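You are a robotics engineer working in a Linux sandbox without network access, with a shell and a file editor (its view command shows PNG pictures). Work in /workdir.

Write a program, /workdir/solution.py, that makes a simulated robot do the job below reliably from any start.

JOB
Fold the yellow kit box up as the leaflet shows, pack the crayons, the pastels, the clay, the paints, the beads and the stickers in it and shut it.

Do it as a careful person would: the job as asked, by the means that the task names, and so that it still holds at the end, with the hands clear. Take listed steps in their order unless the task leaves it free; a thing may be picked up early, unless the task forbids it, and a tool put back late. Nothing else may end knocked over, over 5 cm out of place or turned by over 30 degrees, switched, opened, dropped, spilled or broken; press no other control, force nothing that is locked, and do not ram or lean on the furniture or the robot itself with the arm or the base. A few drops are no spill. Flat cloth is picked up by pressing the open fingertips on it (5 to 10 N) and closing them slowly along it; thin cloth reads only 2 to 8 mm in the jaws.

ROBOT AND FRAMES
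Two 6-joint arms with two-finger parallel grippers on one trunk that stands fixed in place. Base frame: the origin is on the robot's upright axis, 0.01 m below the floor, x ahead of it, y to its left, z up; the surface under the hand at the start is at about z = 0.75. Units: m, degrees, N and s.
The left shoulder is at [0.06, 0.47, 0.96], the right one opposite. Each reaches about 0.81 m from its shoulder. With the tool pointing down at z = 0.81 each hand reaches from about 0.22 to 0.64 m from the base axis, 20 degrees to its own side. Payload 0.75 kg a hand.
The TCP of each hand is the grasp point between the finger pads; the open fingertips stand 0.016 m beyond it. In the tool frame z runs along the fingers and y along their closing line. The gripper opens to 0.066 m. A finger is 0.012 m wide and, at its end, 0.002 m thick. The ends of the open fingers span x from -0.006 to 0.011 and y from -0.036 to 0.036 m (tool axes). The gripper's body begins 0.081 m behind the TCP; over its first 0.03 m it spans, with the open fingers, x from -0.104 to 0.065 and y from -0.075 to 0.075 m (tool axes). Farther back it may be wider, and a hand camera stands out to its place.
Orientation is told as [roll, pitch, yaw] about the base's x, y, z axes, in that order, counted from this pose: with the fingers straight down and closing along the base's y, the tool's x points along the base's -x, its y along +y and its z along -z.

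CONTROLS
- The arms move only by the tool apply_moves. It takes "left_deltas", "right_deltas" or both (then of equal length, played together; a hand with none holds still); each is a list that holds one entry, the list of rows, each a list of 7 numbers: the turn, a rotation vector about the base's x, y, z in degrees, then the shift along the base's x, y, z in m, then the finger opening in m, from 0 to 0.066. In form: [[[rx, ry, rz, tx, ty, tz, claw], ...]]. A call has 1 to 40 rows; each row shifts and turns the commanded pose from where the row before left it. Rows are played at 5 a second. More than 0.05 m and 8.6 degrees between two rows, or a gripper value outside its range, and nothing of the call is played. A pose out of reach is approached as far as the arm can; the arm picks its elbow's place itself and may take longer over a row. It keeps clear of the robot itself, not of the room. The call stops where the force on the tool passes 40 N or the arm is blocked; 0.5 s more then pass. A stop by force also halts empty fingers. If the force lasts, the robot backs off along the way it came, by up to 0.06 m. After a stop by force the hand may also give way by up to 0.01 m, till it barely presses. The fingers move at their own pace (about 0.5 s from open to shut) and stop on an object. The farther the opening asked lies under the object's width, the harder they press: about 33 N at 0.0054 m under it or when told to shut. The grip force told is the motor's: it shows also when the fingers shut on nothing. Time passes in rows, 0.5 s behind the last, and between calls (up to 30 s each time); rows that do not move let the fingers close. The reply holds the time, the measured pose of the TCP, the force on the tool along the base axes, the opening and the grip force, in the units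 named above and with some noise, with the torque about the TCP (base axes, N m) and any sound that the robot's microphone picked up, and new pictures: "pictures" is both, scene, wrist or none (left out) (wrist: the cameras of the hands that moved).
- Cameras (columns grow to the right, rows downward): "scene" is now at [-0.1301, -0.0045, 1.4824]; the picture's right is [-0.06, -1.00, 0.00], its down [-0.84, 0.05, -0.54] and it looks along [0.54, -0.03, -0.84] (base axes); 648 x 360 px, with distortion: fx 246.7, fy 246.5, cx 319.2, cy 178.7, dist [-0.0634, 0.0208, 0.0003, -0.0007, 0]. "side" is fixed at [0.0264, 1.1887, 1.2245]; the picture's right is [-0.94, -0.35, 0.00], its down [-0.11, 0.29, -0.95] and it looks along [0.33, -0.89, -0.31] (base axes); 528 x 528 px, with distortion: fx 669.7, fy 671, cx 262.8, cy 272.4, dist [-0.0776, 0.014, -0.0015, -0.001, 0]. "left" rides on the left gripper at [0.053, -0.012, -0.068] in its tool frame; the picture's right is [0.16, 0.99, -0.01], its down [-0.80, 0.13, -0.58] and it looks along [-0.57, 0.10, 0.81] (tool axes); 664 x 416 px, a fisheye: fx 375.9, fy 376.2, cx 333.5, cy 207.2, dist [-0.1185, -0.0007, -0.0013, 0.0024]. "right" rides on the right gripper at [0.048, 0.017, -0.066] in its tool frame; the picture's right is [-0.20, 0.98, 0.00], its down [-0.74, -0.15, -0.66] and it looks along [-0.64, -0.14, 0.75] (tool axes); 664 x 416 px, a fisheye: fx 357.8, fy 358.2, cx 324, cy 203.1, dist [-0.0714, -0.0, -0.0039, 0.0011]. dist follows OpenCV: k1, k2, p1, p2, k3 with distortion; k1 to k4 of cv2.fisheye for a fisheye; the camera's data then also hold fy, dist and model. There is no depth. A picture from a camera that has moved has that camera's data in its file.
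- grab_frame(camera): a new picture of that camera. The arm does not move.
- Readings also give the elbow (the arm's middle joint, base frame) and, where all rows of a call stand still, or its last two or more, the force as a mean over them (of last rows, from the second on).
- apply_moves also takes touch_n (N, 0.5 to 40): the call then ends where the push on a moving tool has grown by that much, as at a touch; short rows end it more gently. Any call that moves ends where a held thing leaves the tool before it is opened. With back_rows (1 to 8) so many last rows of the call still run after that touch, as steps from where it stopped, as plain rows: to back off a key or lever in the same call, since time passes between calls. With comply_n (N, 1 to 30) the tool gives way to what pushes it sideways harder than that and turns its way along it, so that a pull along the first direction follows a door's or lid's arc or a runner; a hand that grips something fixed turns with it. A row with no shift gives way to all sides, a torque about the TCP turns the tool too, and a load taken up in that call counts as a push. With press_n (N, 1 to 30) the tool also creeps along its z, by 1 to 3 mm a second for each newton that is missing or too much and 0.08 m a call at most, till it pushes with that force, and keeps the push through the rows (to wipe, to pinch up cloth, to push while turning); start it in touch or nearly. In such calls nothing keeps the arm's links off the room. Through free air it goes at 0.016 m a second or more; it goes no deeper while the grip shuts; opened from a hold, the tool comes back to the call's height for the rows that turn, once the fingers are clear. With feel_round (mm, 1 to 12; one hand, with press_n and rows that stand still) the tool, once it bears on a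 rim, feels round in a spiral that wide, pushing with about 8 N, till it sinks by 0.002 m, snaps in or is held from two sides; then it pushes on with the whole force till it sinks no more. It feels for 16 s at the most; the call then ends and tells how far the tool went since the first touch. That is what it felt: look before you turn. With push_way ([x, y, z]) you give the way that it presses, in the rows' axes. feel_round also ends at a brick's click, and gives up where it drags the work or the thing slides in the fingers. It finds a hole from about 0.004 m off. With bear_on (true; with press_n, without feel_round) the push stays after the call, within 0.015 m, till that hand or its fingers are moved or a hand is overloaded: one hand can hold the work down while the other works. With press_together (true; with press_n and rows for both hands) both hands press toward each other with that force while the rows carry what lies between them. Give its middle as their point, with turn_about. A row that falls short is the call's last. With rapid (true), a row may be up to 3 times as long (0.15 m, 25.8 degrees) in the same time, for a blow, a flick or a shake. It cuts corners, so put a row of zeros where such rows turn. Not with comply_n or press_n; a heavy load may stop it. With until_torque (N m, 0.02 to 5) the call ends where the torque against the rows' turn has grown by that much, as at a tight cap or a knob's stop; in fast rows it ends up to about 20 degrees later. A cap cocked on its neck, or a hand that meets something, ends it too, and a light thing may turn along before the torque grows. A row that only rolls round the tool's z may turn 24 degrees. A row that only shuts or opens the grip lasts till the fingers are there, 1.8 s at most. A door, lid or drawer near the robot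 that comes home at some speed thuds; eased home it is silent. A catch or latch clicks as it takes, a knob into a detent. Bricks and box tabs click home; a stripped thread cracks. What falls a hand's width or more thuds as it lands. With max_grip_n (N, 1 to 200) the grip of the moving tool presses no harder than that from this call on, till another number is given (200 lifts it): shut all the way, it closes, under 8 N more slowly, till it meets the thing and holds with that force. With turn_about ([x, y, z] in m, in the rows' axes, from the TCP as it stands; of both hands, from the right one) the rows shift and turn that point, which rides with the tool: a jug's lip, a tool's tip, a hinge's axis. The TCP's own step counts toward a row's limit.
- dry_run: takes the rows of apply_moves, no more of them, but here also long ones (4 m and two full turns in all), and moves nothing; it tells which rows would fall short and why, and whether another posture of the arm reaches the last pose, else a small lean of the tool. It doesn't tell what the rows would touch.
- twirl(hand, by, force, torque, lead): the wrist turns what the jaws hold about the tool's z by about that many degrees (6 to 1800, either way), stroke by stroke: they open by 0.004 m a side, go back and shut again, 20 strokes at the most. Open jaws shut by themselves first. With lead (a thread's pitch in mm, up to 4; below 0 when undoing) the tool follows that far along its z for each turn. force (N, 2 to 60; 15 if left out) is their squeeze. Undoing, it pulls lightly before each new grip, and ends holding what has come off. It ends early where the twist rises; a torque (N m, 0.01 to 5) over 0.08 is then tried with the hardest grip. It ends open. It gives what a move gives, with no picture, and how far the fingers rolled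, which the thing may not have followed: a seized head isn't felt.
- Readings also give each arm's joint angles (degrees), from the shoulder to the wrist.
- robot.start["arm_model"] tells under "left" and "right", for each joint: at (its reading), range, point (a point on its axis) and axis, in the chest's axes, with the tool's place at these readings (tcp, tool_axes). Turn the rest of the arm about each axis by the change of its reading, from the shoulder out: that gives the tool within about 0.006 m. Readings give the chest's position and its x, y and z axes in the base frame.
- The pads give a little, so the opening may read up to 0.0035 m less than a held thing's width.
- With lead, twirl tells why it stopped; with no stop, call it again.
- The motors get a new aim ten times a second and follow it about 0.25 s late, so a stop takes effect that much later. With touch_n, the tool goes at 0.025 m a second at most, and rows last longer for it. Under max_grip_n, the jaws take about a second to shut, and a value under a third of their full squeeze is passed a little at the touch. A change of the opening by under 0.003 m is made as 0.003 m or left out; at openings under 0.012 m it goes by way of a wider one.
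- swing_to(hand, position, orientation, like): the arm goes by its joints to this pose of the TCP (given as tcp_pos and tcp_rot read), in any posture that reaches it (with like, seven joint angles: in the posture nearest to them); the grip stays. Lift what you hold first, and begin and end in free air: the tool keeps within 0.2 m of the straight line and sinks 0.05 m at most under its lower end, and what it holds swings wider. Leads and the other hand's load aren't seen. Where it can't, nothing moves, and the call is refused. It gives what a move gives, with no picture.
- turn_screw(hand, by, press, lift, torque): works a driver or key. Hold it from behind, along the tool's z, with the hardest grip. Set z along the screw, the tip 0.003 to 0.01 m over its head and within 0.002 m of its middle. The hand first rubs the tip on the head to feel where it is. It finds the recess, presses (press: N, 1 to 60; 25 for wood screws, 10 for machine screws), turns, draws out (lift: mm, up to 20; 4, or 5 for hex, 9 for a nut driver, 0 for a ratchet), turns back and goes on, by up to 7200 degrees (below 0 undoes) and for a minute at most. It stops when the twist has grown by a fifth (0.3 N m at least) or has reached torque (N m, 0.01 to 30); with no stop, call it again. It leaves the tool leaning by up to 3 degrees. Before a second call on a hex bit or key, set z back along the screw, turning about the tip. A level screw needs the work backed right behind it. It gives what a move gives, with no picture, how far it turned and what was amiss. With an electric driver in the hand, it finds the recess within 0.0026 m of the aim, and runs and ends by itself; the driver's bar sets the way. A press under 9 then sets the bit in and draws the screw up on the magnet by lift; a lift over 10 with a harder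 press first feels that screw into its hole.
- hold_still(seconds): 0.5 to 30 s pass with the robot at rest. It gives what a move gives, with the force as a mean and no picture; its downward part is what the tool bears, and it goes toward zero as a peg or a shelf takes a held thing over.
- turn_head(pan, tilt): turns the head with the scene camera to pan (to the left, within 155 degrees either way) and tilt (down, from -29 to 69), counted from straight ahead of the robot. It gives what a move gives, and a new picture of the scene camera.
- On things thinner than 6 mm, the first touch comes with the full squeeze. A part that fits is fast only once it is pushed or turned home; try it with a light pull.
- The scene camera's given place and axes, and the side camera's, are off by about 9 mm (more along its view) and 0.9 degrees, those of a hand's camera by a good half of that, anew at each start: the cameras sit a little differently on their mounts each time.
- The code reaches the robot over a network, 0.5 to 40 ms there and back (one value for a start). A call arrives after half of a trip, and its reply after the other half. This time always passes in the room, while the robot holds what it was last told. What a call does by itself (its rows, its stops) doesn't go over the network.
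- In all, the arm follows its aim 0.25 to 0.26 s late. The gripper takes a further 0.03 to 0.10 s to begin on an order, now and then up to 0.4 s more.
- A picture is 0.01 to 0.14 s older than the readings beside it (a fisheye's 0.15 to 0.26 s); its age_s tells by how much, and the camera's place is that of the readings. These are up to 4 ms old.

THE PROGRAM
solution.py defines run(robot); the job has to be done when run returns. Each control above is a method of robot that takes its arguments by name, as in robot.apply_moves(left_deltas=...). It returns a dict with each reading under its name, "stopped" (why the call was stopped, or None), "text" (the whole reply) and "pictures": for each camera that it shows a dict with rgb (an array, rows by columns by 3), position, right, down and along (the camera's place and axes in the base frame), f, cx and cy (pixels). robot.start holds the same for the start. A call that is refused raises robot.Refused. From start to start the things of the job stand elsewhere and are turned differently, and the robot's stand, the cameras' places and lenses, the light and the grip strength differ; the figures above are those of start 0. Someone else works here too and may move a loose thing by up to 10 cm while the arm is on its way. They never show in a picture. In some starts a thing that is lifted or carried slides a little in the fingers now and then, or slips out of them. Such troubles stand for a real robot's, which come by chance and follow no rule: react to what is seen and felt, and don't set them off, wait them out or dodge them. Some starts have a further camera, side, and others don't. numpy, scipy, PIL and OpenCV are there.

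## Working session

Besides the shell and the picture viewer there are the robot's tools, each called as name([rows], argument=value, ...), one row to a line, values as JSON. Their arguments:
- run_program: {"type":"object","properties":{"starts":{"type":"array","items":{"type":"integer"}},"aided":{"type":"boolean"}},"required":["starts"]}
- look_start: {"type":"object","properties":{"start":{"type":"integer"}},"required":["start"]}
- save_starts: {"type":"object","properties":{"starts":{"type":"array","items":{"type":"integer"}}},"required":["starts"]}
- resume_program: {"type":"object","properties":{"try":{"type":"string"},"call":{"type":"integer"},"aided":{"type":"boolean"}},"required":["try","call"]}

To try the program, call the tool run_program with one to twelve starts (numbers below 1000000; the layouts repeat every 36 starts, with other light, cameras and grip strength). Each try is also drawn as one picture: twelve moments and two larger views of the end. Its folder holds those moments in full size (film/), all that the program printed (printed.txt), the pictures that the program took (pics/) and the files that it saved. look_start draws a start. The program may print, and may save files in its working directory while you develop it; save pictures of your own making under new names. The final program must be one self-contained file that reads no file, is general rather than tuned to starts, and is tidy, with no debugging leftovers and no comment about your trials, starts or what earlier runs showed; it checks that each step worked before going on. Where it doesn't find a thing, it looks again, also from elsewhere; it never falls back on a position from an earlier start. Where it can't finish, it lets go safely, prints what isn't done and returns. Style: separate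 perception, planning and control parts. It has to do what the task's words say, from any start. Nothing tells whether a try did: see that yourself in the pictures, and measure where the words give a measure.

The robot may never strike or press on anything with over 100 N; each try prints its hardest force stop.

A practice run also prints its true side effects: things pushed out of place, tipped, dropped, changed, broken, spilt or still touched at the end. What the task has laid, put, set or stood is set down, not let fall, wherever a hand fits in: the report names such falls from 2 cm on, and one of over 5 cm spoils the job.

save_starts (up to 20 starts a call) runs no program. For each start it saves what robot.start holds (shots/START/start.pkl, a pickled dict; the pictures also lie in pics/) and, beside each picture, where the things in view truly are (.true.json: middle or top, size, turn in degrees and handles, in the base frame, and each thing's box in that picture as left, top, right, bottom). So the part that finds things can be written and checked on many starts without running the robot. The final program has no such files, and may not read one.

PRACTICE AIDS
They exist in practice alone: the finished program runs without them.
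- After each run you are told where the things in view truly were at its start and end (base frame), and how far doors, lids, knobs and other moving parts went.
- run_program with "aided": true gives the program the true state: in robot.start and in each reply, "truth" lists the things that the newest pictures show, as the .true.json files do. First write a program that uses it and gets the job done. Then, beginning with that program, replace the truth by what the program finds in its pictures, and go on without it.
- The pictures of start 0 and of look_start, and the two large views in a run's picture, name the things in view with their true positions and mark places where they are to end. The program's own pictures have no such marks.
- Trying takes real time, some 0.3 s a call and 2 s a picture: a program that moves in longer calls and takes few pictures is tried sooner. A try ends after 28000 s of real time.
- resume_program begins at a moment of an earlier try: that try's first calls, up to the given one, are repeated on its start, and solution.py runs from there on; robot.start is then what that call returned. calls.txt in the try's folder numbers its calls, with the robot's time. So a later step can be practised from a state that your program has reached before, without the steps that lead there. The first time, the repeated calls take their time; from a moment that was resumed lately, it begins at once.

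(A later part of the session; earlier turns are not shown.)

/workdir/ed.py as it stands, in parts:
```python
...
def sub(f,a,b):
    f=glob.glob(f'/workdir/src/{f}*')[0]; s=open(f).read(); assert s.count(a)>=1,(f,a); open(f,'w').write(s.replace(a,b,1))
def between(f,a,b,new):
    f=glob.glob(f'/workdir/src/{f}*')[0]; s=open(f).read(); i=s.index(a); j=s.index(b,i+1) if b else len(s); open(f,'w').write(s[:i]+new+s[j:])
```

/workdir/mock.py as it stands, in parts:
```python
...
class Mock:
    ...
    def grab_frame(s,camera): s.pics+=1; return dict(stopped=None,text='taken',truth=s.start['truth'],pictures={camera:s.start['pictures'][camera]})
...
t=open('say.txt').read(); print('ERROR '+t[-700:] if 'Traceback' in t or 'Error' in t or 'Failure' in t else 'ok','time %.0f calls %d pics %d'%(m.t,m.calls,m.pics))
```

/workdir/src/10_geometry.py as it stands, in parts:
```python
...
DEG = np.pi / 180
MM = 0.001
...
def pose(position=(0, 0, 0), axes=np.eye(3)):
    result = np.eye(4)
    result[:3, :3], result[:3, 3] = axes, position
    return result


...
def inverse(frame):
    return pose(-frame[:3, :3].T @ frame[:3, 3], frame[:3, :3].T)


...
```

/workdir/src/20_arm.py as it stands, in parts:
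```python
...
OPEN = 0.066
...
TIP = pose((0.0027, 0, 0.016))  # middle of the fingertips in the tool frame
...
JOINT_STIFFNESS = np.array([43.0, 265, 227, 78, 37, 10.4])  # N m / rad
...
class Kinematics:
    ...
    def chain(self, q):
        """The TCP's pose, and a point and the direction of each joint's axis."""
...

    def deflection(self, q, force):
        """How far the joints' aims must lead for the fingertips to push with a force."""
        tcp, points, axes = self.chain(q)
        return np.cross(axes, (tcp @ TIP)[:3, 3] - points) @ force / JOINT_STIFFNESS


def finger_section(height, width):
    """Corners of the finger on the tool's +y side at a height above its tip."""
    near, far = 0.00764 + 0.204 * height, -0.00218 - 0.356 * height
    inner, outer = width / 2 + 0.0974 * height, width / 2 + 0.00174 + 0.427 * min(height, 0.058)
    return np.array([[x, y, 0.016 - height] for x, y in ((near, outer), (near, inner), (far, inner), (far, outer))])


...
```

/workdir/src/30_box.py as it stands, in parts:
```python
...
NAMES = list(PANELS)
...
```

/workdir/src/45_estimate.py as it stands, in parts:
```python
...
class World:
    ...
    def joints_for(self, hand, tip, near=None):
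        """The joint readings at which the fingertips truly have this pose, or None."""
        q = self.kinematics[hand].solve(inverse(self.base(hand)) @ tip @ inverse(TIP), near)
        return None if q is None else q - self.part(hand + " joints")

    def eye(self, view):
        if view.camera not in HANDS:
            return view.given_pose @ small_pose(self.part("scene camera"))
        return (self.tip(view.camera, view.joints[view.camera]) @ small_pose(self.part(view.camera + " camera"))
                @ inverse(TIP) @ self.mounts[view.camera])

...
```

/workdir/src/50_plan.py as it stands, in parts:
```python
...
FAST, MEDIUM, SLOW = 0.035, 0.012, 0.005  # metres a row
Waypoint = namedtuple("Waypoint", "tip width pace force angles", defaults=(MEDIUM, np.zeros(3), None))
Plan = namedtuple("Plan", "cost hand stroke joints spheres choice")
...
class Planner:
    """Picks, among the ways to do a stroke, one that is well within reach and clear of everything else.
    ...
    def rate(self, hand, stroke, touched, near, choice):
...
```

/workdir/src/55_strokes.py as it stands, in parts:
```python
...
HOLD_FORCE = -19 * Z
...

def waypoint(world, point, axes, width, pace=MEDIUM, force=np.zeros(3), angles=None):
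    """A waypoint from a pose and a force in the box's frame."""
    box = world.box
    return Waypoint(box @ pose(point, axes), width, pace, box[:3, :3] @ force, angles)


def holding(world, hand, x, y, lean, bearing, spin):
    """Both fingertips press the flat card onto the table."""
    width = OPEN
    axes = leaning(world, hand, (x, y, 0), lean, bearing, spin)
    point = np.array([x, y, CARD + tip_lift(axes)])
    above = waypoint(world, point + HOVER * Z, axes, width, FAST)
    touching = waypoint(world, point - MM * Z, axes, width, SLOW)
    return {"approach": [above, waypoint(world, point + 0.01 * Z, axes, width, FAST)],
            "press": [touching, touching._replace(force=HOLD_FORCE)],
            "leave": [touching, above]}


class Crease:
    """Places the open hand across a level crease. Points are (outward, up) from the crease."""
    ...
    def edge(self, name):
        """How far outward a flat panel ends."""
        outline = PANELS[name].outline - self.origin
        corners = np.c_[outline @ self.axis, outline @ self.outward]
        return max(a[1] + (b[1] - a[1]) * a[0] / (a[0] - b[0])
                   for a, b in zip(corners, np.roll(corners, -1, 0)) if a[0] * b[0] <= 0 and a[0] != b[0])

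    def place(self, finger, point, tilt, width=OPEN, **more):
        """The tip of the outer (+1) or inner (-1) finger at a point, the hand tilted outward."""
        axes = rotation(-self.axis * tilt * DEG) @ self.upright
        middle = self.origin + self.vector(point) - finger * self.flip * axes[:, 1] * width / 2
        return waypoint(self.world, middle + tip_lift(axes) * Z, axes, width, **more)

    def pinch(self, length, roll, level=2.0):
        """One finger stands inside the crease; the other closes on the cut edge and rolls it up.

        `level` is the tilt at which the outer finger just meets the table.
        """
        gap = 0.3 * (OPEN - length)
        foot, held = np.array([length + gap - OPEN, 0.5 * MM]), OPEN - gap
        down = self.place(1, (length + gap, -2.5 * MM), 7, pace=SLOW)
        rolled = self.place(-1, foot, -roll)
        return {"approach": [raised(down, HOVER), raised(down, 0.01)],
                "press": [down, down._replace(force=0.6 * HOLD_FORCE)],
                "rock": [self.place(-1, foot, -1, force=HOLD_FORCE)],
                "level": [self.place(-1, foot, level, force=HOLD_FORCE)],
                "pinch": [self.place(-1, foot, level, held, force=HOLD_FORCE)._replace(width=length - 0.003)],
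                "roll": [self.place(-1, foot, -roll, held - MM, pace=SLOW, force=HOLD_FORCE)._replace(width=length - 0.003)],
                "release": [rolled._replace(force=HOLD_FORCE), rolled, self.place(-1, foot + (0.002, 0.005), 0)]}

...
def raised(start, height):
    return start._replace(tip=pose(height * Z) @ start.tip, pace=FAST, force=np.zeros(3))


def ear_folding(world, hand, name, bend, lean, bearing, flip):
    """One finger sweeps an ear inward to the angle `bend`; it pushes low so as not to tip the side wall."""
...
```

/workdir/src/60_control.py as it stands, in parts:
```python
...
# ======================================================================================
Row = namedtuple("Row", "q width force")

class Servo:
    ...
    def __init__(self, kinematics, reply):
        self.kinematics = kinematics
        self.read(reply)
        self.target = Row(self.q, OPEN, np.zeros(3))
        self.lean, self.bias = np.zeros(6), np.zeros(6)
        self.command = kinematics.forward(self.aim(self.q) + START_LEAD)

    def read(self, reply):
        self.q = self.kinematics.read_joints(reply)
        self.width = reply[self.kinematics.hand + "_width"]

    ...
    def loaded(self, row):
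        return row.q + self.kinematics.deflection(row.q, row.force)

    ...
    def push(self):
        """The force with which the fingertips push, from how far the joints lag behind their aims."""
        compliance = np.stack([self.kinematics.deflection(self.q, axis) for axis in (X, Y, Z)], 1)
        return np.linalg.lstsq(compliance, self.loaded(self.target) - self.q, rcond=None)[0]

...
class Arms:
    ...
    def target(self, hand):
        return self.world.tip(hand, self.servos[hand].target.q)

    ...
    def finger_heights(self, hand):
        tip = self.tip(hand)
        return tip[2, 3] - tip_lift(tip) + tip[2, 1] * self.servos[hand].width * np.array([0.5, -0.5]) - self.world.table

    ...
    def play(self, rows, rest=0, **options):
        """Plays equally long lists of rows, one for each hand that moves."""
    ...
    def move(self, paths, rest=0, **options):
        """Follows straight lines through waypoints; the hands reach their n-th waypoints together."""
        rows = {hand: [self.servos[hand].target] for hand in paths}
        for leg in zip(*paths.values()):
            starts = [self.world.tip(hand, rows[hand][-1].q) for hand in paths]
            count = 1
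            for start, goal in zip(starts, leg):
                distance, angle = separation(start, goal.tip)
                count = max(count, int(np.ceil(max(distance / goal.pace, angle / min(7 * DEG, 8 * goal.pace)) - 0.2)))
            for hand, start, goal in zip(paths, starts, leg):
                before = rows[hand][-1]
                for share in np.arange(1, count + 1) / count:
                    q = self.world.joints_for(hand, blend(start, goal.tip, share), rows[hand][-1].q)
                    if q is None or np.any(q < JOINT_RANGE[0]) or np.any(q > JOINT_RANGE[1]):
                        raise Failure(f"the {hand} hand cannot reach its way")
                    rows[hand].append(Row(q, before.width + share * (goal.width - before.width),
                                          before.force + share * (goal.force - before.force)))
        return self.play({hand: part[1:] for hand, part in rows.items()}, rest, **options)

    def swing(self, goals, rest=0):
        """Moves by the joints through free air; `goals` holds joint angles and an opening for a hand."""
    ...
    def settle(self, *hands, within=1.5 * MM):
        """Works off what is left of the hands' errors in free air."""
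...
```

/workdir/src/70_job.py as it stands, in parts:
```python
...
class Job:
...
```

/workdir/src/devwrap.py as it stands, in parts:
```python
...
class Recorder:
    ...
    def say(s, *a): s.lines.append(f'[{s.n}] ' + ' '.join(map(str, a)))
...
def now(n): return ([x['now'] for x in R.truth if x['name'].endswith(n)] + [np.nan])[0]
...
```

```bash
cd /workdir && cat build.py mock.py last.sh calls.py ed.py lib.py; ls runs; cat runs/018*/say.txt
```

```text
import sys,glob,pickle,base64
# build.py exp.py [calN | run mark]
src=''.join(open(f).read() for f in sorted(glob.glob('src/[0-9]*.py')))
if len(sys.argv)>1:
    M={}
    if len(sys.argv)==3: M=dict(world=pickle.load(open(sys.argv[2]+'.pkl','rb')))
    if len(sys.argv)==4:
        f=glob.glob(f'runs/{sys.argv[2]}*/log.pkl')[0]; M=dict(pickle.load(open(f,'rb'))['marks'][sys.argv[3]],name=sys.argv[3]); print('resume',f.split('/')[1],'call',M['n'])
    i=sys.argv[2][3:] if len(sys.argv)==3 else f.split('/')[1].split('start')[1] if len(sys.argv)==4 else ''
    if glob.glob(f'off{i}.pkl'): M['offset']=pickle.load(open(f'off{i}.pkl','rb'))
    src+='\n\nSAVED=%r\n'%base64.b64encode(pickle.dumps(M)).decode()+open('src/devwrap.py').read()+open('src/'+sys.argv[1]).read()
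compile(src,'s','exec'); open('solution.py','w').write(src.rstrip()+'\n')
# python3 mock.py [start] : dry-runs solution.py on an ideal robot (no contacts), prints say.txt tail
import os; os.environ['OMP_NUM_THREADS']='1'
import sys,pickle,json,numpy as np
from dev import shot,truth
G={'MOCK':1}; exec(compile(open('solution.py').read(),'solution.py','exec'),G); globals().update({k:v for k,v in G.items() if not k.startswith('__')})
i=int(sys.argv[1]) if len(sys.argv)>1 else 0
class Mock:
    class Refused(Exception): pass
    def __init__(s,i):
        s.start=shot(i); s.start['truth']=list(truth(i).values()); s.k={h:Kinematics(h) for h in HANDS}; s.t=0; s.pics=0; s.calls=0
        s.q={h:s.k[h].read_joints(s.start) for h in HANDS}; s.cmd={h:Servo(s.k[h],s.start).command for h in HANDS}; s.w={h:OPEN for h in HANDS}
        M=pickle.loads(G['base64'].b64decode(G['SAVED'])) if 'SAVED' in G else {}
        for h,d in M.get('servo',{}).items(): s.q[h]=d['q']; s.cmd[h]=d['command']; s.w[h]=d['width']
    def reply(s):
        r=dict(s.start,pictures={},stopped=None,text='time',time_s=s.t); s.calls+=1
        for h in HANDS:
            T=s.k[h].forward(s.q[h]); m=s.k[h].mirror
            r[h+'_tcp_pos']=T[:3,3]; r[h+'_tcp_rot']=Rotation.from_matrix(T[:3,:3]@TOOL_DOWN).as_euler('xyz',degrees=True)
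            r[h+'_joint angles']=np.insert(s.q[h]*[m,1,1,m,1,m]/DEG,2,0); r[h+'_width']=s.w[h]; r[h+'_mean force']=np.zeros(3)
        return r
    def apply_moves(s,**kw):
        for h in HANDS:
            if h+'_deltas' not in kw: continue
            rows=np.array(kw[h+'_deltas'][0]); assert len(rows)<=40
            for d in rows:
                assert 0<=d[6]<=.066
                s.cmd[h]=pose(s.cmd[h][:3,3]+d[3:6],rotation(d[:3]*DEG)@s.cmd[h][:3,:3]); s.w[h]=d[6]
                qc=s.k[h].solve(s.cmd[h],s.q[h]); q=qc
                for _ in range(4): q=qc+SAG_PER_LOAD*s.k[h].gravity_load(q)
                s.q[h]=q
        s.t+=len(rows)*.2+.5
        return s.reply()
    def hold_still(s,seconds): s.t+=seconds; return s.reply()
    def grab_frame(s,camera): s.pics+=1; return dict(stopped=None,text='taken',truth=s.start['truth'],pictures={camera:s.start['pictures'][camera]})
m=Mock(i); os.makedirs('/tmp/mock',exist_ok=True); os.chdir('/tmp/mock'); G['run'](m)
t=open('say.txt').read(); print('ERROR '+t[-700:] if 'Traceback' in t or 'Error' in t or 'Failure' in t else 'ok','time %.0f calls %d pics %d'%(m.t,m.calls,m.pics))
# last.sh [cols scale]: say.txt + montage of the newest run
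d=$(ls -d runs/* | tail -1); echo $d; cat $d/say.txt; python3 mont.py v/m.png ${1:-3} ${2:-0.7} $(ls $d/pics/*.png | grep -v /000_ | tail -${3:-12})
# calls.py run first last [hand]: tips in the box frame per call
from lib import *
np.set_printoptions(precision=1)
L=pickle.load(open(sorted(glob.glob(f'runs/{sys.argv[1]}*/log.pkl'))[0],'rb'))['log']; w=World(KIN)
for e in L:
    if int(sys.argv[2])<=e['n']<=int(sys.argv[3]) and 'time_s' in e and 'state' in e:
        w.state=e['state']; B=inverse(w.box)
        for h in sys.argv[4:] or HANDS:
            T=B@w.tip(h,KIN[h].read_joints(e)); G=B@w.tip(h,e['servo'][h]['target'][0]); wd=e[h+'_width']
            print(e['n'],h[0],'t',e['time_s'],'f+',(T[:3,3]+T[:3,1]*wd/2)/MM,'f-',(T[:3,3]-T[:3,1]*wd/2)/MM,'miss',(T[:3,3]-G[:3,3])/MM,'w %.1f g %.0f'%(wd/MM,e[h+'_gripper_force']),*e['extra'])
import glob
def sub(f,a,b):
    f=glob.glob(f'/workdir/src/{f}*')[0]; s=open(f).read(); assert s.count(a)>=1,(f,a); open(f,'w').write(s.replace(a,b,1))
def between(f,a,b,new):
    f=glob.glob(f'/workdir/src/{f}*')[0]; s=open(f).read(); i=s.index(a); j=s.index(b,i+1) if b else len(s); open(f,'w').write(s[:i]+new+s[j:])
import os; os.environ['OMP_NUM_THREADS']=os.environ['OPENBLAS_NUM_THREADS']='1'
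import glob,pickle,json,sys,time
for f in sorted(glob.glob('/workdir/src/[0-9]*.py')): exec(compile(open(f).read(),f,'exec'))
np.set_printoptions(precision=2,suppress=True,linewidth=200)
from dev import truth,true_box,shot
from plot import plot,grid
KIN={h:Kinematics(h) for h in HANDS}
def views_of(e,cams=('left','right','scene')):
    return [View(c,p,{h:KIN[h].read_joints(e) for h in HANDS},{h:e[h+'_width'] for h in HANDS}) for c,p in e.get('pictures',{}).items() if c in cams]
003_start0
004_start0
004_start1
005_start0
006_start0
007_start0
008_start0
009_start0
010_start0
011_start1
012_start1
013_start1
014_start1
015_start1
016_start1
017_start1
018_start1
[1] plan left 1.73 {'along': -0.07, 'lean': -30, 'flip': 1, 'first_tilt': 5, 'last_tilt': 0} [-28.2  58.   54.5 -34.3  59.3  65.3]
[1] plan right 0.09 {'x': 0.04, 'y': 0.06, 'lean': 15, 'bearing': -25, 'spin': 0} [ 52.1  40.8  84.7 -10.6  40.   33.1]
[5] heights [0.3 7.6] [1.9 2.4] [0.3 2.4] share 0.37
[6] pinched [0.8 2.2] 0.0608
[7] rolled 0.0462
[10] before unload l at [  6.4 -63.    9.5] miss [ 37.7   7.  -16.4] push [ 0.3 -0.9  0.7] F [1 0 3] w 66
[11] before unload TRUE ([0.439, -0.001, 0.75], -169.0, 0) 
[16] s1 TRUE ([0.439, -0.001, 0.75], -169.0, 0) 
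[16] == mark s1 t 32.0
[17] end TRUE ([0.439, -0.001, 0.75], -169.0, 0) 
```

View /workdir/start0/pics/000_scene.png

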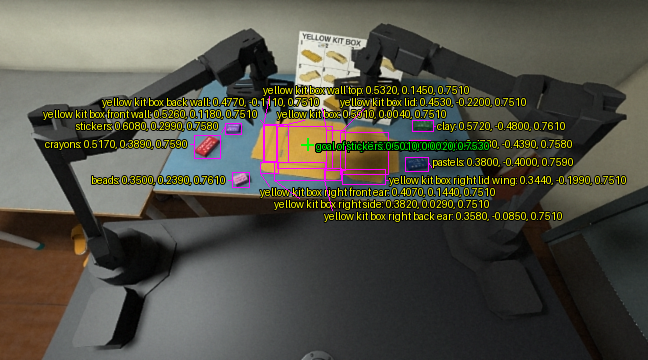

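View /workdir/start0/pics/000_side.png

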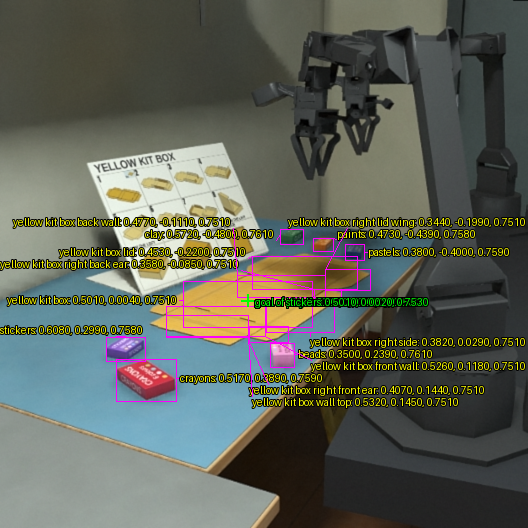

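```bash
cd /workdir && cat src/e5.py src/e6.py src/e8.py; for r in 011 012 013 014 016 017; do echo == $r; cat runs/$r*/say.txt | cut -c1-200 | head -24; done
```

```text
def experiment(a, w):
    L = lambda x, z, t=2.5, wd=0.066: tool(w, (x, -50, z), lean(X, t), -X, wd / 2)   # inner finger's face
    H = lambda z: tool(w, (-10, 65, z), lean((0, 1, 0), 32), (1, 0, 0))
    a.swing({'left': (w.joints_for('left', L(84, 60)), OPEN), 'right': (w.joints_for('right', H(60)), OPEN)})
    F = -15 * Z; S = a.servos['left']
    a.move({'left': [Waypoint(L(84, 12), OPEN)], 'right': [Waypoint(H(14))]}, rest=1); a.settle('left'); tell('hover', 'left')
    a.move({'left': [Waypoint(L(84, 2), pace=SLOW), Waypoint(L(84, 2), force=F)], 'right': [Waypoint(H(5), pace=SLOW), Waypoint(H(5), force=F)]}, rest=2); tell('down', 'left', 'right')
    a.move({'left': [Waypoint(L(84, 2, 2.5, .062), 0.045, force=F)]}, rest=5, max_grip_n=8); tell('grip', 'left')
    a.move({'left': [Waypoint(L(84, 2, -30, wd=.058), pace=.006, force=F)]}, rest=1); tell('roll', 'left')
    def P(th, t, s=10, back=0):
        al = max(th, 84.5 - t) * DEG; th = th * DEG; o = 1.5 + back
        return tool(w, (96.5 + 50 * np.cos(th) - s * np.cos(al) + o * np.sin(al), -50, 1.5 + 50 * np.sin(th) - s * np.sin(al) - o * np.cos(al)), lean(X, t), -X, -.033)
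    a.move({'left': [Waypoint(L(84, 2, -30), OPEN, force=F), Waypoint(L(84, 2, -30), OPEN), Waypoint(L(86, 8, 0)), Waypoint(P(20, 20, back=5))]}, rest=1); tell('back', 'left'); snap('back', 'left')
    R.mark('up')
    T = lambda th: np.interp(th, (40, 110), (20, 0))
    lo = 20
    for hi in (70, 90, 110, 130, 150, 170):
        a.move({'left': [Waypoint(P(x, T(x))) for x in np.arange(lo, hi + 1, 10)]}, rest=2); tell('bend', 'left'); snap('bend %d' % hi, 'left')
        lo = hi // 20 * 10 - 10
        a.move({'left': [Waypoint(P(x, T(x))) for x in np.arange(hi, lo - 1, -10)]}, rest=2); snap('free', 'left')
    R.hold_still(seconds=20); snap('20s', 'left', 'side')
def experiment(a, w):
    def P(th, t, s=10, back=0):
        al = max(th, 84.5 - t) * DEG; th = th * DEG; o = 1.5 + back
        return tool(w, (96.5 + 50 * np.cos(th) - s * np.cos(al) + o * np.sin(al), -50, 1.5 + 50 * np.sin(th) - s * np.sin(al) - o * np.cos(al)), lean(X, t), -X, -.033)
    T = lambda th: np.interp(th, (40, 110), (20, 0))
    W = lambda x, f=0: Waypoint(P(x, T(x)), force=f * w.box[:3, :3] @ [-np.sin(x * DEG), 0, np.cos(x * DEG)])
    lo = 20
    for hi, hold, f in ((135, 0, 2.6), (135, 4, 2.6), (135, 10, 2.6), (135, 20, 2.6), (135, 30, 2.6), (135, 30, 2.6), (148, 20, 10)):
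        a.move({'left': [W(x, 2.3) for x in np.linspace(lo, hi, 8)] + [W(hi, f)]}, rest=2); 
        if hold: R.hold_still(seconds=hold)
        snap('held %d'%hold, 'left')
        lo = 40
        a.move({'left': [W(x) for x in np.linspace(hi, lo, 6)]}, rest=2); snap('free', 'left')
    R.hold_still(seconds=30); snap('later', 'left')
def experiment(a, w):
    first = True
    for ln, tilt, down, grip in ((30, 2.5, 15, 8), (30, 4, 15, 8), (30, 4, 15, 13), (30, 2.5, 15, 13), (30, 5.5, 15, 13), (15, 2.5, 15, 8), (15, 4, 15, 13), (15, 4, 15, 20), (38, 4, 15, 13), (38, 4, 20, 18), (30, 1.2, 15, 13)):
        C = {'left': (Crease(w, 'left side', -.07, -ln, 1), 'left side'), 'right': (Crease(w, 'left lid wing', .01, ln, -1), 'left lid wing')}
        def P(z, t, wd=None, ask=None, **k):
            out = {}
            for h, (c, n) in C.items():
                L = c.edge(n); gap = .35 * (OPEN - L); p = c.place(-1, (L + gap - OPEN, z), t, OPEN - gap if wd else OPEN, **k)
                out[h] = [p._replace(width=ask) if ask else p]
            return out
        F = -down * Z; W = lambda: ' '.join('%.1f/%.0f' % (a.servos[h].width / MM, R.last[h + '_gripper_force']) for h in HANDS)
        if first: a.swing({h: (w.joints_for(h, p[0].tip), OPEN) for h, p in P(.06, tilt).items()}); first = False
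        a.move(P(.01, tilt), rest=1); a.move(P(.0005, tilt, pace=SLOW)); a.move(P(.0005, tilt, force=F), rest=1)
        a.move(P(.0005, tilt, 1, .046, force=F), rest=5, max_grip_n=grip); w1 = W()
        a.move(P(.0005, -3, 1, .046, force=F, pace=SLOW), rest=1); w2 = W()
        a.move(P(.0005, -6, 1, .046, force=F, pace=SLOW), rest=8); R.say((ln, tilt, down, grip), w1, '|', w2, '|', W()); sync('', 'left', 'right')
        a.move(P(.0005, -6, force=F), rest=1); a.move(P(.008, -6))
== 011
[2] hover l at [116.3 -30.2   9.4] miss [-0.7 -0.2 -1.2] push [ 0.1 -0.2  1. ] F [0 1 4] w 66
[3] down l at [116.  -30.4   1. ] miss [-1.  -0.4  0.4] push [  0.3  -0.5 -14.8] F [-3  6 23] w 66
[4] grip l at [115.9 -30.3   1. ] miss [ 0.9 -0.3  0.3] push [ -0.3   0.3 -15.5] F [ 2 -3 22] w 62
[5] roll l at [109.8 -28.7  17.2] miss [-0.1  1.3  0.2] push [  0.2  -1.3 -13.1] F [  8 -16  23] w 58
[6] roll TRUE ([0.439, -0.001, 0.75], -169.0, 0) rs=40 rfe=0 fw=0 rbe=0 wt=-0 bw=0 iw=-0 ls=0
[8] off TRUE ([0.439, -0.001, 0.75], -169.0, 0) rs=14 rfe=0 fw=0 rbe=0 wt=-0 bw=0 iw=-0 ls=0
[10] 5s TRUE ([0.439, -0.001, 0.75], -169.0, 0) rs=14 rfe=0 fw=0 rbe=0 wt=-0 bw=0 iw=-0 ls=0
[10] == mark up t 17.3
[11] back l at [117.4 -28.8   3.2] miss [0.4 1.2 0.1] push [  0.1  -1.  -14.2] F [-3 11 10] w 66
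[12] back TRUE ([0.439, -0.001, 0.75], -169.0, 0) rs=14 rfe=0 rbe=0 fw=0 wt=-0 iw=-0 bw=0 ls=0
[13] close l at [115.7 -28.9   3.1] miss [6.7 1.1 0.2] push [ -1.2   0.2 -15.3] F [  7 -13  24] w 60
[13] 9.4
[14] close TRUE ([0.439, -0.001, 0.75], -169.0, 0) rs=15 rfe=0 rbe=0 fw=0 wt=-0 iw=-0 bw=0 ls=0
[16] open TRUE ([0.439, -0.001, 0.75], -169.0, 0) rs=15 rfe=0 rbe=0 fw=0 wt=-0 iw=-0 bw=0 ls=0
[17] close l at [115.7 -28.4   3.3] miss [11.7  1.6  0.6] push [ -1.9   0.1 -15.5] F [  9 -16  24] w 60
[17] 9.1
[18] close TRUE ([0.439, -0.001, 0.75], -169.0, 0) rs=15 rfe=0 rbe=0 fw=0 wt=-0 iw=-0 bw=0 ls=0
[20] open TRUE ([0.439, -0.002, 0.75], -168.0, 0) rs=15 rfe=0 rbe=0 fw=0 wt=-0 iw=-0 bw=0 ls=0
[21] close l at [114.9 -27.1   3.4] miss [15.9  2.9  0.9] push [ -2.7   0.6 -16.3] F [ 10 -15  25] w 59
[21] 9.8
[22] close TRUE ([0.44, -0.002, 0.75], -168.0, 0) rs=16 rfe=0 rbe=0 fw=0 wt=-0 iw=-0 bw=0 ls=0
[24] open TRUE ([0.442, -0.003, 0.75], -169.0, 0) rs=16 rfe=0 rbe=0 fw=0 wt=-0 iw=-0 bw=0 ls=0
[25] close l at [111.3 -24.4   3.2] miss [19.8  5.6  1. ] push [ -3.4   0.6 -16.7] F [ 12 -15  25] w 56
[25] 9.8
== 012
[5] hover l at [116.2 -30.5  11.3] miss [-0.8 -0.5  0.7] push [ 0.1  0.1 -0.5] F [-4 11 -5] w 66
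[6] down l at [117.1 -31.4   0.8] miss [ 0.1 -1.4  0.2] push [  0.1  -0.2 -14.7] F [-1  5 23] w 66
[7] grip l at [115.4 -31.3   0.7] miss [ 0.5 -1.3  0.1] push [ -0.3   0.6 -15.4] F [ 2 -1 19] w 62
[8] grip TRUE ([0.439, -0.001, 0.75], -169.0, 0) rs=0 rfe=0 fw=0 rbe=0 wt=-0 iw=-0 bw=0 ls=0
[9] roll l at [ 98.3 -32.2   7.2] miss [-10.8  -2.2  -9.2] push [ 2.  -1.5 -8.6] F [ 4 -6 10] w 16
[10] roll TRUE ([0.434, 0.0, 0.75], -168.0, 0) rs=5 rfe=0 fw=0 wt=-0 rbe=0 iw=-0 bw=0 ls=0
[11] back l at [121.4 -28.2   2.3] miss [4.4 1.8 0.3] push [ -0.3  -1.4 -14. ] F [-2 13  8] w 66
[12] back TRUE ([0.438, -0.004, 0.75], -169.0, 0) rs=5 rfe=0 rbe=0 fw=0 wt=-0 iw=-0 bw=0 ls=0
[13] grip l at [118.6 -28.5   2.1] miss [4.6 1.5 0.1] push [ -0.3  -1.4 -13.9] F [  6 -10  20] w 60
[14] grip TRUE ([0.438, -0.004, 0.75], -169.0, 0) rs=5 rfe=0 fw=0 rbe=0 wt=-0 iw=-0 bw=0 ls=0
[15] roll l at [112.5 -26.5  16.9] miss [4.2 3.5 0.9] push [ -0.4  -1.5 -14.1] F [ 2 -5 24] w 57
[16] roll TRUE ([0.439, -0.004, 0.75], -168.0, 0) rs=39 rfe=0 fw=0 rbe=0 wt=-0 iw=-0 bw=0 ls=0
[17] back l at [120.7 -27.5   2.4] miss [3.7 2.5 0.4] push [  0.2  -2.3 -13.4] F [-4 14  7] w 66
[18] back TRUE ([0.439, -0.004, 0.75], -168.0, 0) rs=14 rfe=0 rbe=0 fw=0 wt=-0 iw=-0 bw=0 ls=0
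[19] grip l at [117.6 -27.9   2.2] miss [6.1 2.1 0.2] push [ -1.   -0.4 -15. ] F [  6 -10  19] w 58
[20] grip TRUE ([0.439, -0.004, 0.75], -168.0, 0) rs=14 rfe=0 fw=0 rbe=0 wt=-0 iw=-0 bw=0 ls=0
[21] roll l at [111.3 -26.7  16.4] miss [3.7 3.3 0.8] push [  0.1  -2.3 -13.6] F [  8 -15  24] w 55
[22] roll TRUE ([0.439, -0.004, 0.75], -168.0, 0) rs=50 rfe=0 fw=0 rbe=0 wt=-0 iw=-0 bw=0 ls=0
[23] back l at [119.9 -27.4   2.3] miss [2.9 2.6 0.3] push [  0.3  -2.4 -13.3] F [-1  6  6] w 66
[24] back TRUE ([0.44, -0.003, 0.75], -168.0, 0) rs=21 rfe=0 rbe=0 fw=0 wt=-0 iw=-0 bw=-0 ls=0
[25] grip l at [114.7 -27.6   2.3] miss [15.7  2.4  0.3] push [ -2.4  -0.  -15.4] F [  9 -10  23] w 55
[26] grip TRUE ([0.44, -0.003, 0.75], -168.0, 0) rs=21 rfe=0 fw=0 rbe=0 wt=-0 iw=-0 bw=0 ls=0
[27] roll l at [108.6 -26.9  15.4] miss [2.3 3.1 0.6] push [  0.5  -3.  -12.2] F [  8 -15  23] w 51
[28] roll TRUE ([0.441, -0.003, 0.75], -168.0, 0) rs=57 rfe=0 fw=0 rbe=0 wt=-0 iw=-0 bw=0 ls=0
== 013
[2] hover l at [116.3 -50.3  10.5] miss [-0.7 -0.3 -0.1] push [ 0.2 -0.2  0.3] F [-1  1  4] w 66
[3] down l at [116.3 -50.8   0.6] miss [-0.7 -0.8  0. ] push [  0.4  -0.6 -14.3] F [-2  4 24] w 66
[3] down r at [-10.9  65.5   5.9] miss [-0.9  0.5  0.9] push [  0.5   0.2 -15.5] F [-8 -3 21] w 66
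[4] grip l at [116.2 -50.7   0.6] miss [ 1.3 -0.7 -0.1] push [ -0.1  -0.2 -14.7] F [ 1 -1 22] w 64
[5] roll l at [109.5 -50.2  16.8] miss [ 0.4 -0.2  0.3] push [  0.1  -0.8 -12.7] F [  9 -19  25] w 58
[6] back l at [113.9 -50.4  16.2] miss [-0.1 -0.4 -1.9] push [ 0.6 -1.2  2.4] F [-3 13 -5] w 66
[7] back TRUE ([0.44, 0.0, 0.75], -169.0, 0) bw=0 rs=14 rfe=0 lbe=0 ls=0 rbe=0 fw=-0 l=-0
[7] == mark up t 14.9
[8] bend l at [ 95.9 -47.9  40.5] miss [16.1  2.1 -4.5] push [-2.5 -0.   2.8] F [  9 -15   0] w 66
[9] bend 70 TRUE ([0.44, 0.0, 0.75], -169.0, 0) bw=0 rs=50 rfe=0 lbe=0 rbe=0 ls=0 fw=-0 wt=-0
[11] free TRUE ([0.44, 0.0, 0.75], -169.0, 0) bw=0 rs=23 rfe=-0 lbe=0 ls=0 rbe=0 fw=-0 wt=-0
[12] bend l at [ 83.8 -45.3  43.2] miss [18.6  4.7 -1.6] push [-2.3 -1.6  2. ] F [ 11 -14   2] w 66
[13] bend 90 TRUE ([0.44, 0.0, 0.75], -169.0, 0) bw=0 rs=66 rfe=-0 lbe=0 rbe=0 fw=-0 ls=0 wt=-0
[15] free TRUE ([0.44, 0.0, 0.75], -169.0, 0) bw=0 rs=32 rfe=-0 lbe=0 ls=0 rbe=0 fw=-0 wt=-0
[16] bend l at [ 65.5 -43.9  39.9] miss [14.3  6.1  0.3] push [-1.6 -1.8  0.6] F [ 9 -9  3] w 66
[17] bend 110 TRUE ([0.44, 0.0, 0.75], -169.0, 0) bw=0 rs=88 rfe=-0 fw=-0 rbe=0 lbe=0 ls=0 wt=-0
[19] free TRUE ([0.44, 0.0, 0.75], -169.0, 0) bw=0 rs=44 rfe=-0 lbe=0 rbe=0 ls=0 fw=-0 wt=-0
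[20] bend l at [ 57.  -42.1  33.6] miss [18.1  7.9  0.5] push [-2.1 -1.8  0.4] F [ 11 -12   5] w 66
[21] bend 130 TRUE ([0.44, 0.0, 0.75], -169.0, 0) bw=0 rs=101 rfe=-0 fw=-0 rbe=0 lbe=0 wt=-0 ls=0
[23] free TRUE ([0.44, 0.0, 0.75], -169.0, 0) bw=0 rs=51 rfe=-0 lbe=0 rbe=0 fw=-0 ls=0 wt=-0
[24] bend l at [ 39.7 -43.3  25.3] miss [10.1  6.7  2.5] push [-1.2 -1.  -1.6] F [  8 -10   5] w 66
[25] bend 150 TRUE ([0.44, 0.0, 0.75], -169.0, 0) bw=0 rs=134 rfe=-0 fw=-0 rbe=-0 wt=-0 lbe=0 ls=0
[27] free TRUE ([0.44, 0.0, 0.75], -169.0, 0) bw=0 rs=69 rfe=-0 lbe=0 rbe=-0 fw=-0 ls=0 wt=-0
[28] bend l at [ 34.1 -43.6  22. ] miss [ 9.7  6.4 12.1] push [-2.1  0.7 -8.6] F [  9 -14  19] w 66
== 014
[8] bend l at [ 53.1 -47.4  40.3] miss [1.8 2.6 0.7] push [-1.8 -1.5 -0.3] F [ 10 -11   3] w 66
[9] bend 110 TRUE ([0.44, 0.0, 0.75], -169.0, 0) bw=0 rs=106 rfe=0 fw=-0 rbe=0 lbe=0 wt=-0 ls=0
[11] free TRUE ([0.44, 0.0, 0.75], -169.0, 0) bw=0 rs=54 rfe=0 lbe=0 rbe=0 ls=0 fw=-0 wt=-0
[12] bend l at [ 51.7 -50.9  37.7] miss [ 0.5 -0.9 -1.9] push [-1.6 -1.2  1.7] F [ 11 -14   2] w 66
[13] bend 110 TRUE ([0.44, 0.0, 0.75], -169.0, 0) bw=0 rs=109 rfe=-0 fw=-0 rbe=0 lbe=0 wt=-0 ls=0
[15] free TRUE ([0.44, 0.0, 0.75], -169.0, 0) bw=0 rs=58 rfe=-0 lbe=0 rbe=0 ls=0 fw=-0 wt=-0
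[16] bend l at [ 51.4 -51.1  37.5] miss [ 0.2 -1.1 -2.1] push [-1.2 -1.8  2.3] F [ 10 -12   2] w 66
[17] bend 110 TRUE ([0.44, 0.0, 0.75], -169.0, 0) bw=0 rs=109 rfe=-0 fw=-0 rbe=0 lbe=0 wt=-0 ls=0
[19] held TRUE ([0.44, 0.0, 0.75], -169.0, 0) bw=0 rs=109 rfe=0 fw=-0 rbe=0 lbe=0 wt=-0 ls=0
[21] free TRUE ([0.44, 0.0, 0.75], -169.0, 0) bw=0 rs=64 rfe=0 lbe=0 rbe=0 ls=0 fw=-0 wt=-0
[22] bend l at [ 35.6 -50.5  29.7] miss [-0.7 -0.5 -1.2] push [-1.5  0.  -0.9] F [  9 -12   5] w 66
[23] bend 135 TRUE ([0.44, 0.0, 0.75], -169.0, 0) bw=0 rs=134 rfe=-0 fw=-0 rbe=-0 wt=-0 lbe=0 ls=0
[25] held TRUE ([0.44, 0.0, 0.75], -169.0, 0) bw=0 rs=134 rfe=-0 fw=-0 rbe=-0 wt=0 lbe=0 ls=0
[27] free TRUE ([0.44, 0.0, 0.75], -169.0, 0) bw=0 rs=80 rfe=-0 lbe=0 rbe=-0 ls=0 fw=-0 wt=-0
[28] bend l at [ 30.2 -47.9  23. ] miss [0.6 2.1 0.2] push [ -6.5  -2.  -11.6] F [14 -7 22] w 66
[29] bend 150 TRUE ([0.44, 0.0, 0.75], -169.0, 0) bw=0 rs=146 fw=-0 rfe=-25 rbe=-25 wt=0 lbe=0 ls=0
[31] free TRUE ([0.441, 0.0, 0.75], -169.0, 0) bw=0 rs=83 rfe=-11 lbe=0 rbe=-11 ls=0 fw=-0 wt=-0
[32]    ! ['stops so far: 1, the hardest at 42 N', 'stopped in row 12 (left hand): the force on the tool passed its limit at 42 N (the readings are from after the stop); the commanded pose is now the 
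[32] Traceback (most recent call last):
  File "solution.py", line 742, in run
    try: experiment(a, a.world)
         ~~~~~~~~~~^^^^^^^^^^^^
  File "solution.py", line 758, in experiment
    a.move({'left': [W(x, 2.3) for x in np.linspace(lo, hi, 8)] + [W(hi, f)]}, rest=2); tell('bend', 'left'); snap('bend %d' % hi, 'left')
== 016
[1] plan left 1.55 {'along': -0.07, 'lean': -30, 'flip': 1, 'first_tilt': 5, 'last_tilt': 0} [-29.2  55.5  59.8 -33.3  52.9  67.4]
[1] plan right 0.09 {'x': 0.04, 'y': 0.06, 'lean': 15, 'bearing': -25, 'spin': 0} [ 52.1  40.8  84.7 -10.6  40.   33.1]
[8] before release l at [-105.4  -71.3    9.4] miss [ 9.3 -1.3 -2.6] push [ -4.1   4.1 -18.4] F [-4  4 10] w 40
[9] before release TRUE ([0.438, 0.0, 0.75], -169.0, 0) 
[12] before unload l at [  5.8 -63.6   8.7] miss [ 37.    6.4 -17.2] push [ 0.6 -1.2  1.4] F [ 2 -2  2] w 66
[13] before unload TRUE ([0.438, -0.001, 0.75], -169.0, 0) 
[14] before leave l at [-77.2 -70.2  42.6] miss [-0.3 -0.2 -0.2] push [ 0.4 -0.4  0.2] F [ 9 -8  2] w 66
[15] before leave TRUE ([0.438, -0.001, 0.75], -169.0, 0) 
[17] == mark s1 t 32.9
[18] plan left 0.16 {'along': -0.07, 'lean': -10, 'flip': -1, 'first_tilt': 20, 'last_tilt': 20} [-57.7  36.6  92.6  -3.7  43.1  23.8]
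[18] plan right 0.18 {'x': 0.0, 'y': 0.06, 'lean': 15, 'bearing': 50, 'spin': 180} [ 42.1  48.7  69.5  14.9  52.6 115.5]
[23] before release l at [115.5 -70.9  10.3] miss [ 0.7 -0.9 -0.2] push [  0.5  -1.9 -12. ] F [ 5 -9 22] w 60
[24] before release TRUE ([0.438, -0.001, 0.75], -169.0, 0) rs=20.8
[27] before unload l at [ 37.  -69.6  33.7] miss [ 3.8  0.4 -1.8] push [-5.4 -0.2 -6.3] F [5 7 9] w 66
[28] before unload TRUE ([0.445, -0.001, 0.75], -172.0, 0) rbe=-5.1 rfe=-5.1 rs=137.0
[29] before leave l at [ 78.7 -70.9  49.2] miss [-0.1 -0.9 -1.8] push [ 0.7 -1.1  2.5] F [-4 11 -4] w 66
[30] before leave TRUE ([0.445, -0.001, 0.75], -172.0, 0) rbe=-0.9 rfe=-0.9 rs=80.0
[32] == mark s2 t 65.8
[33] plan left 0.21 {'lean': 15, 'bearing': 0, 'spin': 0} [-32.3  50.1  63.   -2.9  54.4   5.5]
[33] plan right 0.07 {'x': -0.04, 'y': 0.17, 'lean': 15, 'bearing': 50, 'spin': 180} [ 29.9  45.3  76.7  15.6  49.2 114. ]
[41] before unload l at [-65.2 -65.5  31.2] miss [-1.3 -0.1  0.1] push [ 0.1 -0.   0.4] F [  9 -10   1] w 0
[42] before unload TRUE ([0.445, -0.001, 0.75], -172.0, 0) 
[43] before leave l at [ -62.9 -116.1   29.2] miss [ 1.1  1.  -1.9] push [ 0.4 -0.8  1.9] F [-8 11 -5] w 0
[44] before leave TRUE ([0.445, -0.001, 0.75], -172.0, 0) 
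== 017
[7] (30, 2.5, 15, 8) 57.1/6 52.9/7 | 56.8/8 52.6/6 | 56.8/8 52.4/8
[9]  TRUE ([0.439, -0.001, 0.75], -168.0, 0) llw=10.4 ls=8.7
[17] (30, 4, 15, 8) 48.4/4 47.9/4 | 47.3/3 47.6/3 | 47.3/2 45.4/0
[19]  TRUE ([0.435, -0.001, 0.75], -168.0, 0) ls=6.9
[27] (30, 4, 15, 13) 47.6/3 47.9/4 | 47.0/2 44.8/0 | 47.0/2 44.5/0
[29]  TRUE ([0.431, -0.001, 0.75], -167.0, 0) llw=1.2 ls=6.2
[37] (30, 2.5, 15, 13) 49.0/6 46.8/2 | 48.7/5 45.6/0 | 48.7/5 45.4/0
[39]  TRUE ([0.425, -0.003, 0.75], -167.0, 0) llw=1.2 ls=7.8
[47] (30, 5.5, 15, 13) 47.3/2 48.2/4 | 44.8/0 45.4/0 | 44.8/0 45.1/0
[49]  TRUE ([0.415, -0.002, 0.75], -167.0, 0) 
[57] (15, 2.5, 15, 8) 47.0/1 47.3/2 | 45.9/0 45.9/0 | 45.6/0 45.6/0
[59]  TRUE ([0.404, -0.002, 0.75], -168.0, 0) 
[67] (15, 4, 15, 13) 47.0/2 48.2/4 | 45.1/0 45.1/0 | 45.1/0 44.8/0
[69]  TRUE ([0.393, 0.001, 0.75], -169.0, 0) 
[77] (15, 4, 15, 20) 47.0/2 46.2/1 | 44.8/0 44.8/0 | 45.1/0 44.5/0
[79]  TRUE ([0.376, 0.003, 0.75], -170.0, 0) 
[87] (38, 4, 15, 13) 48.2/4 47.6/2 | 45.4/0 45.4/0 | 45.4/0 45.1/0
[89]  TRUE ([0.366, 0.006, 0.75], -171.0, 0) 
[97] (38, 4, 20, 18) 47.9/6 47.9/5 | 44.8/0 44.8/0 | 44.5/0 44.5/0
[99]  TRUE ([0.358, 0.008, 0.75], -172.0, 0) 
[107] (30, 1.2, 15, 13) 48.2/4 47.6/4 | 48.2/4 46.8/3 | 48.2/4 46.5/2
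[109]  TRUE ([0.348, 0.01, 0.75], -173.0, 0) ls=6.7
```

```bash
cd /workdir && python3 calls.py 018 3 8 left && python3 - <<'E'
from ed import *
between('20','    def deflection','\n\ndef finger_section','''    def deflection(self, q, load):
        """How far the joints' aims must lead for the hand to exert a force and a torque at its tip."""
        tcp, points, axes = self.chain(q)
        return np.c_[np.cross(axes, (tcp @ TIP)[:3, 3] - points), axes] @ load / JOINT_STIFFNESS
''')
sub('10','HANDS = ','NO_LOAD = np.zeros(6)  # force and torque\nHANDS = ')
sub('50','"tip width pace force angles", defaults=(MEDIUM, np.zeros(3), None)','"tip width pace load angles", defaults=(MEDIUM, NO_LOAD, None)')
between('55','def waypoint','\n\ndef holding','''def waypoint(world, point, axes, width, pace=MEDIUM, force=np.zeros(3), lever=0.0, angles=None):
    """A waypoint from a pose and a force in the box's frame; the force acts `lever` along the closing line."""
    box = world.box
    tip, force = box @ pose(point, axes), box[:3, :3] @ force
    return Waypoint(tip, width, pace, np.r_[force, np.cross(lever * tip[:3, 1], force)], angles)
''')
sub('55','touching._replace(force=HOLD_FORCE)','waypoint(world, point - MM * Z, axes, width, SLOW, HOLD_FORCE)')
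sub('55','force=np.zeros(3))\n\n\ndef ear','load=NO_LOAD)\n\n\ndef ear')
sub('55','down._replace(force=0.6 * HOLD_FORCE)','self.place(1, (length + gap, -2.5 * MM), 7, force=0.6 * HOLD_FORCE)')
sub('55','width=OPEN, **more):','width=OPEN, bearer=0, **more):')
sub('55','axes, width, **more)\n\n    def pinch','axes, width, lever=bearer * self.flip * width / 2, **more)\n\n    def pinch')
s=open('src/60_control.py').read()
s=s.replace('"q width force"','"q width load"').replace('np.zeros(3))','NO_LOAD)').replace('row.force','row.load').replace('before.force + share * (goal.force - before.force)','before.load + share * (goal.load - before.load)').replace('for axis in (X, Y, Z)','for axis in np.eye(6)[:3]')
open('src/60_control.py','w').write(s)
E
cat > src/e9.py <<'E'
def experiment(a, w):
    j = Job(a); n = 'left side'; first = True; S = a.servos['left']
    for ln, flip, level, grip, inw, comp in ((30,1,2,9,0,0),(30,1,2,9,0,1),(30,1,2,9,5,1),(30,1,2,12,8,1),(30,1,1,12,8,1),(30,1,3,12,8,1),(30,1,2,16,8,1),(30,1,2,20,8,1),(30,1,2,16,4,1),(30,1,2,12,8,0),(20,1,2,12,8,1),(38,1,2,12,8,1),(30,-1,2,12,8,1)):
        c = Crease(w, n, -.07, -ln, flip); L = c.edge(n); gap = .3 * (OPEN - L); foot = np.array([L + gap - OPEN, .5 * MM]); held = OPEN - gap
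        F = HOLD_FORCE - inw * c.outward
        mv = lambda *p, **k: a.move({'left': list(p)}, **k)
        st = lambda: '%s w%.1f g%.0f' % (np.round(a.finger_heights('left')[::flip] / MM, 1), S.width / MM, R.last['left_gripper_force'])
        down = c.place(-1, foot, level, pace=SLOW)
        if first:
            H = Planner(w).rate('right', holding(w, 'right', .04, .06, 15, -25, 0), NAMES, a.servos['right'].q, {})
            a.swing({'left': (w.joints_for('left', raised(down, .06).tip), OPEN), 'right': (H.joints[0], OPEN)}); j.play('approach', H); j.play('press', H); first = False
        if flip < 0: mv(raised(c.place(-1, foot, level), .06)._replace(tip=pose(.06*Z) @ a.target('left'))); a.swing({'left': (w.joints_for('left', raised(down, .06).tip), OPEN)})
        mv(raised(down, .01), rest=1); a.settle('left')
        mv(down, c.place(-1, foot, level, force=HOLD_FORCE), rest=1); s0 = st()
        mv(c.place(-1, foot, level, held, force=F)._replace(width=L - .004), rest=6, max_grip_n=grip); s1 = st()
        P = lambda r: c.place(-1, foot, r, held, bearer=-comp, force=F, pace=SLOW)._replace(width=L - .004)
        mv(P(level), P(-7), rest=2); s2 = st(); h = a.finger_heights('left')[::flip][0]; push = inverse(w.box)[:3, :3] @ S.push()
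        R.grab_frame(camera='left'); th = now(n)
        R.say((ln, flip, level, grip, inw, comp), s0, '|', s1, '|', s2, push, 'ang %.1f slip %.1f' % (th, h / MM - 50 * np.sin(th * DEG)), [t['centre'][:2] for t in R.truth if t['name'] == 'yellow kit box'])
        mv(c.place(-1, foot, -7, force=HOLD_FORCE), rest=1); mv(c.place(-1, foot, -7), c.place(-1, foot + (0, .01), 0))
E
python3 build.py e9.py cal1 && python3 mock.py 1
```

```text
3 l t 7.5 f+ [-151.1  -71.2    2.7] f- [-86.5 -72.2  10. ] miss [-0.3 -1.7  0.9] w 65.0 g 0
4 l t 8.7 f+ [-149.9  -74.4    4.3] f- [-84.7 -73.1   4.8] miss [ 1.  -3.7 -0.5] w 65.2 g 0
5 l t 9.6 f+ [-150.9  -74.6    2.7] f- [-84.8 -73.1   4.8] miss [ 0.5 -3.8 -0.6] w 66.1 g 0
6 l t 11.3 f+ [-145.6  -74.9    3.2] f- [-84.9 -73.2   4.7] miss [ 0.6 -4.  -0.5] w 60.8 g 8
7 l t 15.9 f+ [-128.5  -73.2   16.9] f- [-83.8 -73.3   5. ] miss [ 7.9 -3.2 -2.2] w 46.2 g 0
8 l t 17.7 f+ [-153.3  -70.5    8.8] f- [-87.2 -70.4   8.6] miss [ 0.1 -0.4 -0.7] w 66.1 g 0
ok time 171 calls 135 pics 13
```

run_program(starts=[1], aided=true)

```text
start 1: the program ran to its end; ended at 135 s after 102 calls; force stops 0; side effects: kit box is still touched; kit box back is still touched; picture: runs/019_start1/film.png
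truly, at the start (base frame, m): yellow kit box middle [0.439, 0.0, 0.75], turned -169.0 degrees; crayons middle [0.403, 0.405, 0.757], turned -76.0 degrees; yellow kit box inside top [0.44, -0.002, 0.752], turned -169.0 degrees; pastels middle [0.587, 0.298, 0.758], turned -150.0 degrees; clay middle [0.333, -0.355, 0.76], turned 172.0 degrees; paints middle [0.335, 0.305, 0.758], turned -150.0 degrees; beads middle [0.621, -0.319, 0.759], turned -76.0 degrees; stickers middle [0.584, -0.494, 0.756], turned -10.0 degrees; yellow kit box right back ear middle [0.342, -0.138, 0.75], turned to 0.0 degrees (shut 90.0, open 0.0); yellow kit box right lid wing middle [0.374, -0.249, 0.75], turned to 0.0 degrees (shut 90.0, open 0.0); yellow kit box back wall middle [0.462, -0.115, 0.75], turned to -0.0 degrees (shut 90.0, open 0.0); yellow kit box lid middle [0.483, -0.225, 0.75], turned to 0.0 degrees (shut 90.0, open 0.0); yellow kit box right front ear middle [0.298, 0.092, 0.75], turned to -0.0 degrees (shut 90.0, open 0.0); yellow kit box front wall middle [0.417, 0.114, 0.75], turned to -0.0 degrees (shut 90.0, open 0.0); yellow kit box wall top middle [0.412, 0.142, 0.75], turned to -0.0 degrees (shut 90.0, open 0.0); yellow kit box inner wall middle [0.407, 0.17, 0.75], turned to 0.0 degrees (shut 90.0, open 0.0)
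truly, at the end (base frame, m): yellow kit box middle [0.427, 0.005, 0.75], turned -163.0 degrees; crayons middle [0.403, 0.405, 0.757], turned -76.0 degrees; yellow kit box inside top [0.427, 0.004, 0.752], turned -163.0 degrees; pastels middle [0.587, 0.298, 0.758], turned -150.0 degrees; clay middle [0.333, -0.355, 0.76], turned 172.0 degrees; paints middle [0.335, 0.305, 0.758], turned -150.0 degrees; beads middle [0.623, -0.319, 0.759], turned -79.0 degrees; stickers middle [0.584, -0.494, 0.756], turned -10.0 degrees; yellow kit box left front ear middle [0.51, 0.153, 0.75], turned to 0.0 degrees (shut 90.0, open 0.0); yellow kit box left side middle [0.544, 0.04, 0.75], turned to 0.0 degrees (shut 90.0, open 0.0); yellow kit box back wall middle [0.46, -0.107, 0.75], turned to 0.0 degrees (shut 90.0, open 0.0); yellow kit box right back ear middle [0.344, -0.141, 0.75], turned to 0.0 degrees (shut 90.0, open 0.0); yellow kit box right side middle [0.31, -0.029, 0.75], turned to 0.0 degrees (shut 90.0, open 0.0); yellow kit box front wall middle [0.394, 0.117, 0.75], turned to 0.1 degrees (shut 90.0, open 0.0); yellow kit box wall top middle [0.385, 0.144, 0.75], turned to -0.0 degrees (shut 90.0, open 0.0); yellow kit box lid middle [0.492, -0.213, 0.75], turned to -0.0 degrees (shut 90.0, open 0.0)
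truly, parts that move: yellow kit box right back ear turns from 90 (shut) to 0 (open) degrees: 0 at the start, 0 to 0 on the way, 0 at the end; yellow kit box right lid wing turns from 90 (shut) to 0 (open) degrees: 0 at the start, 0 to 0 on the way, 0 at the end; yellow kit box back wall turns from 90 (shut) to 0 (open) degrees: -0 at the start, -0 to -0 on the way, 0 at the end; yellow kit box lid turns from 90 (shut) to 0 (open) degrees: 0 at the start, 0 to 0 on the way, -0 at the end; yellow kit box right front ear turns from 90 (shut) to 0 (open) degrees: -0 at the start, -0 to -0 on the way, -0 at the end; yellow kit box front wall turns from 90 (shut) to 0 (open) degrees: -0 at the start, -0 to 0.1 on the way, 0.1 at the end; yellow kit box wall top turns from 90 (shut) to 0 (open) degrees: -0 at the start, -0 to -0 on the way, -0 at the end; yellow kit box inner wall turns from 90 (shut) to 0 (open) degrees: 0 at the start, 0 to 0 on the way, -0 at the end
```

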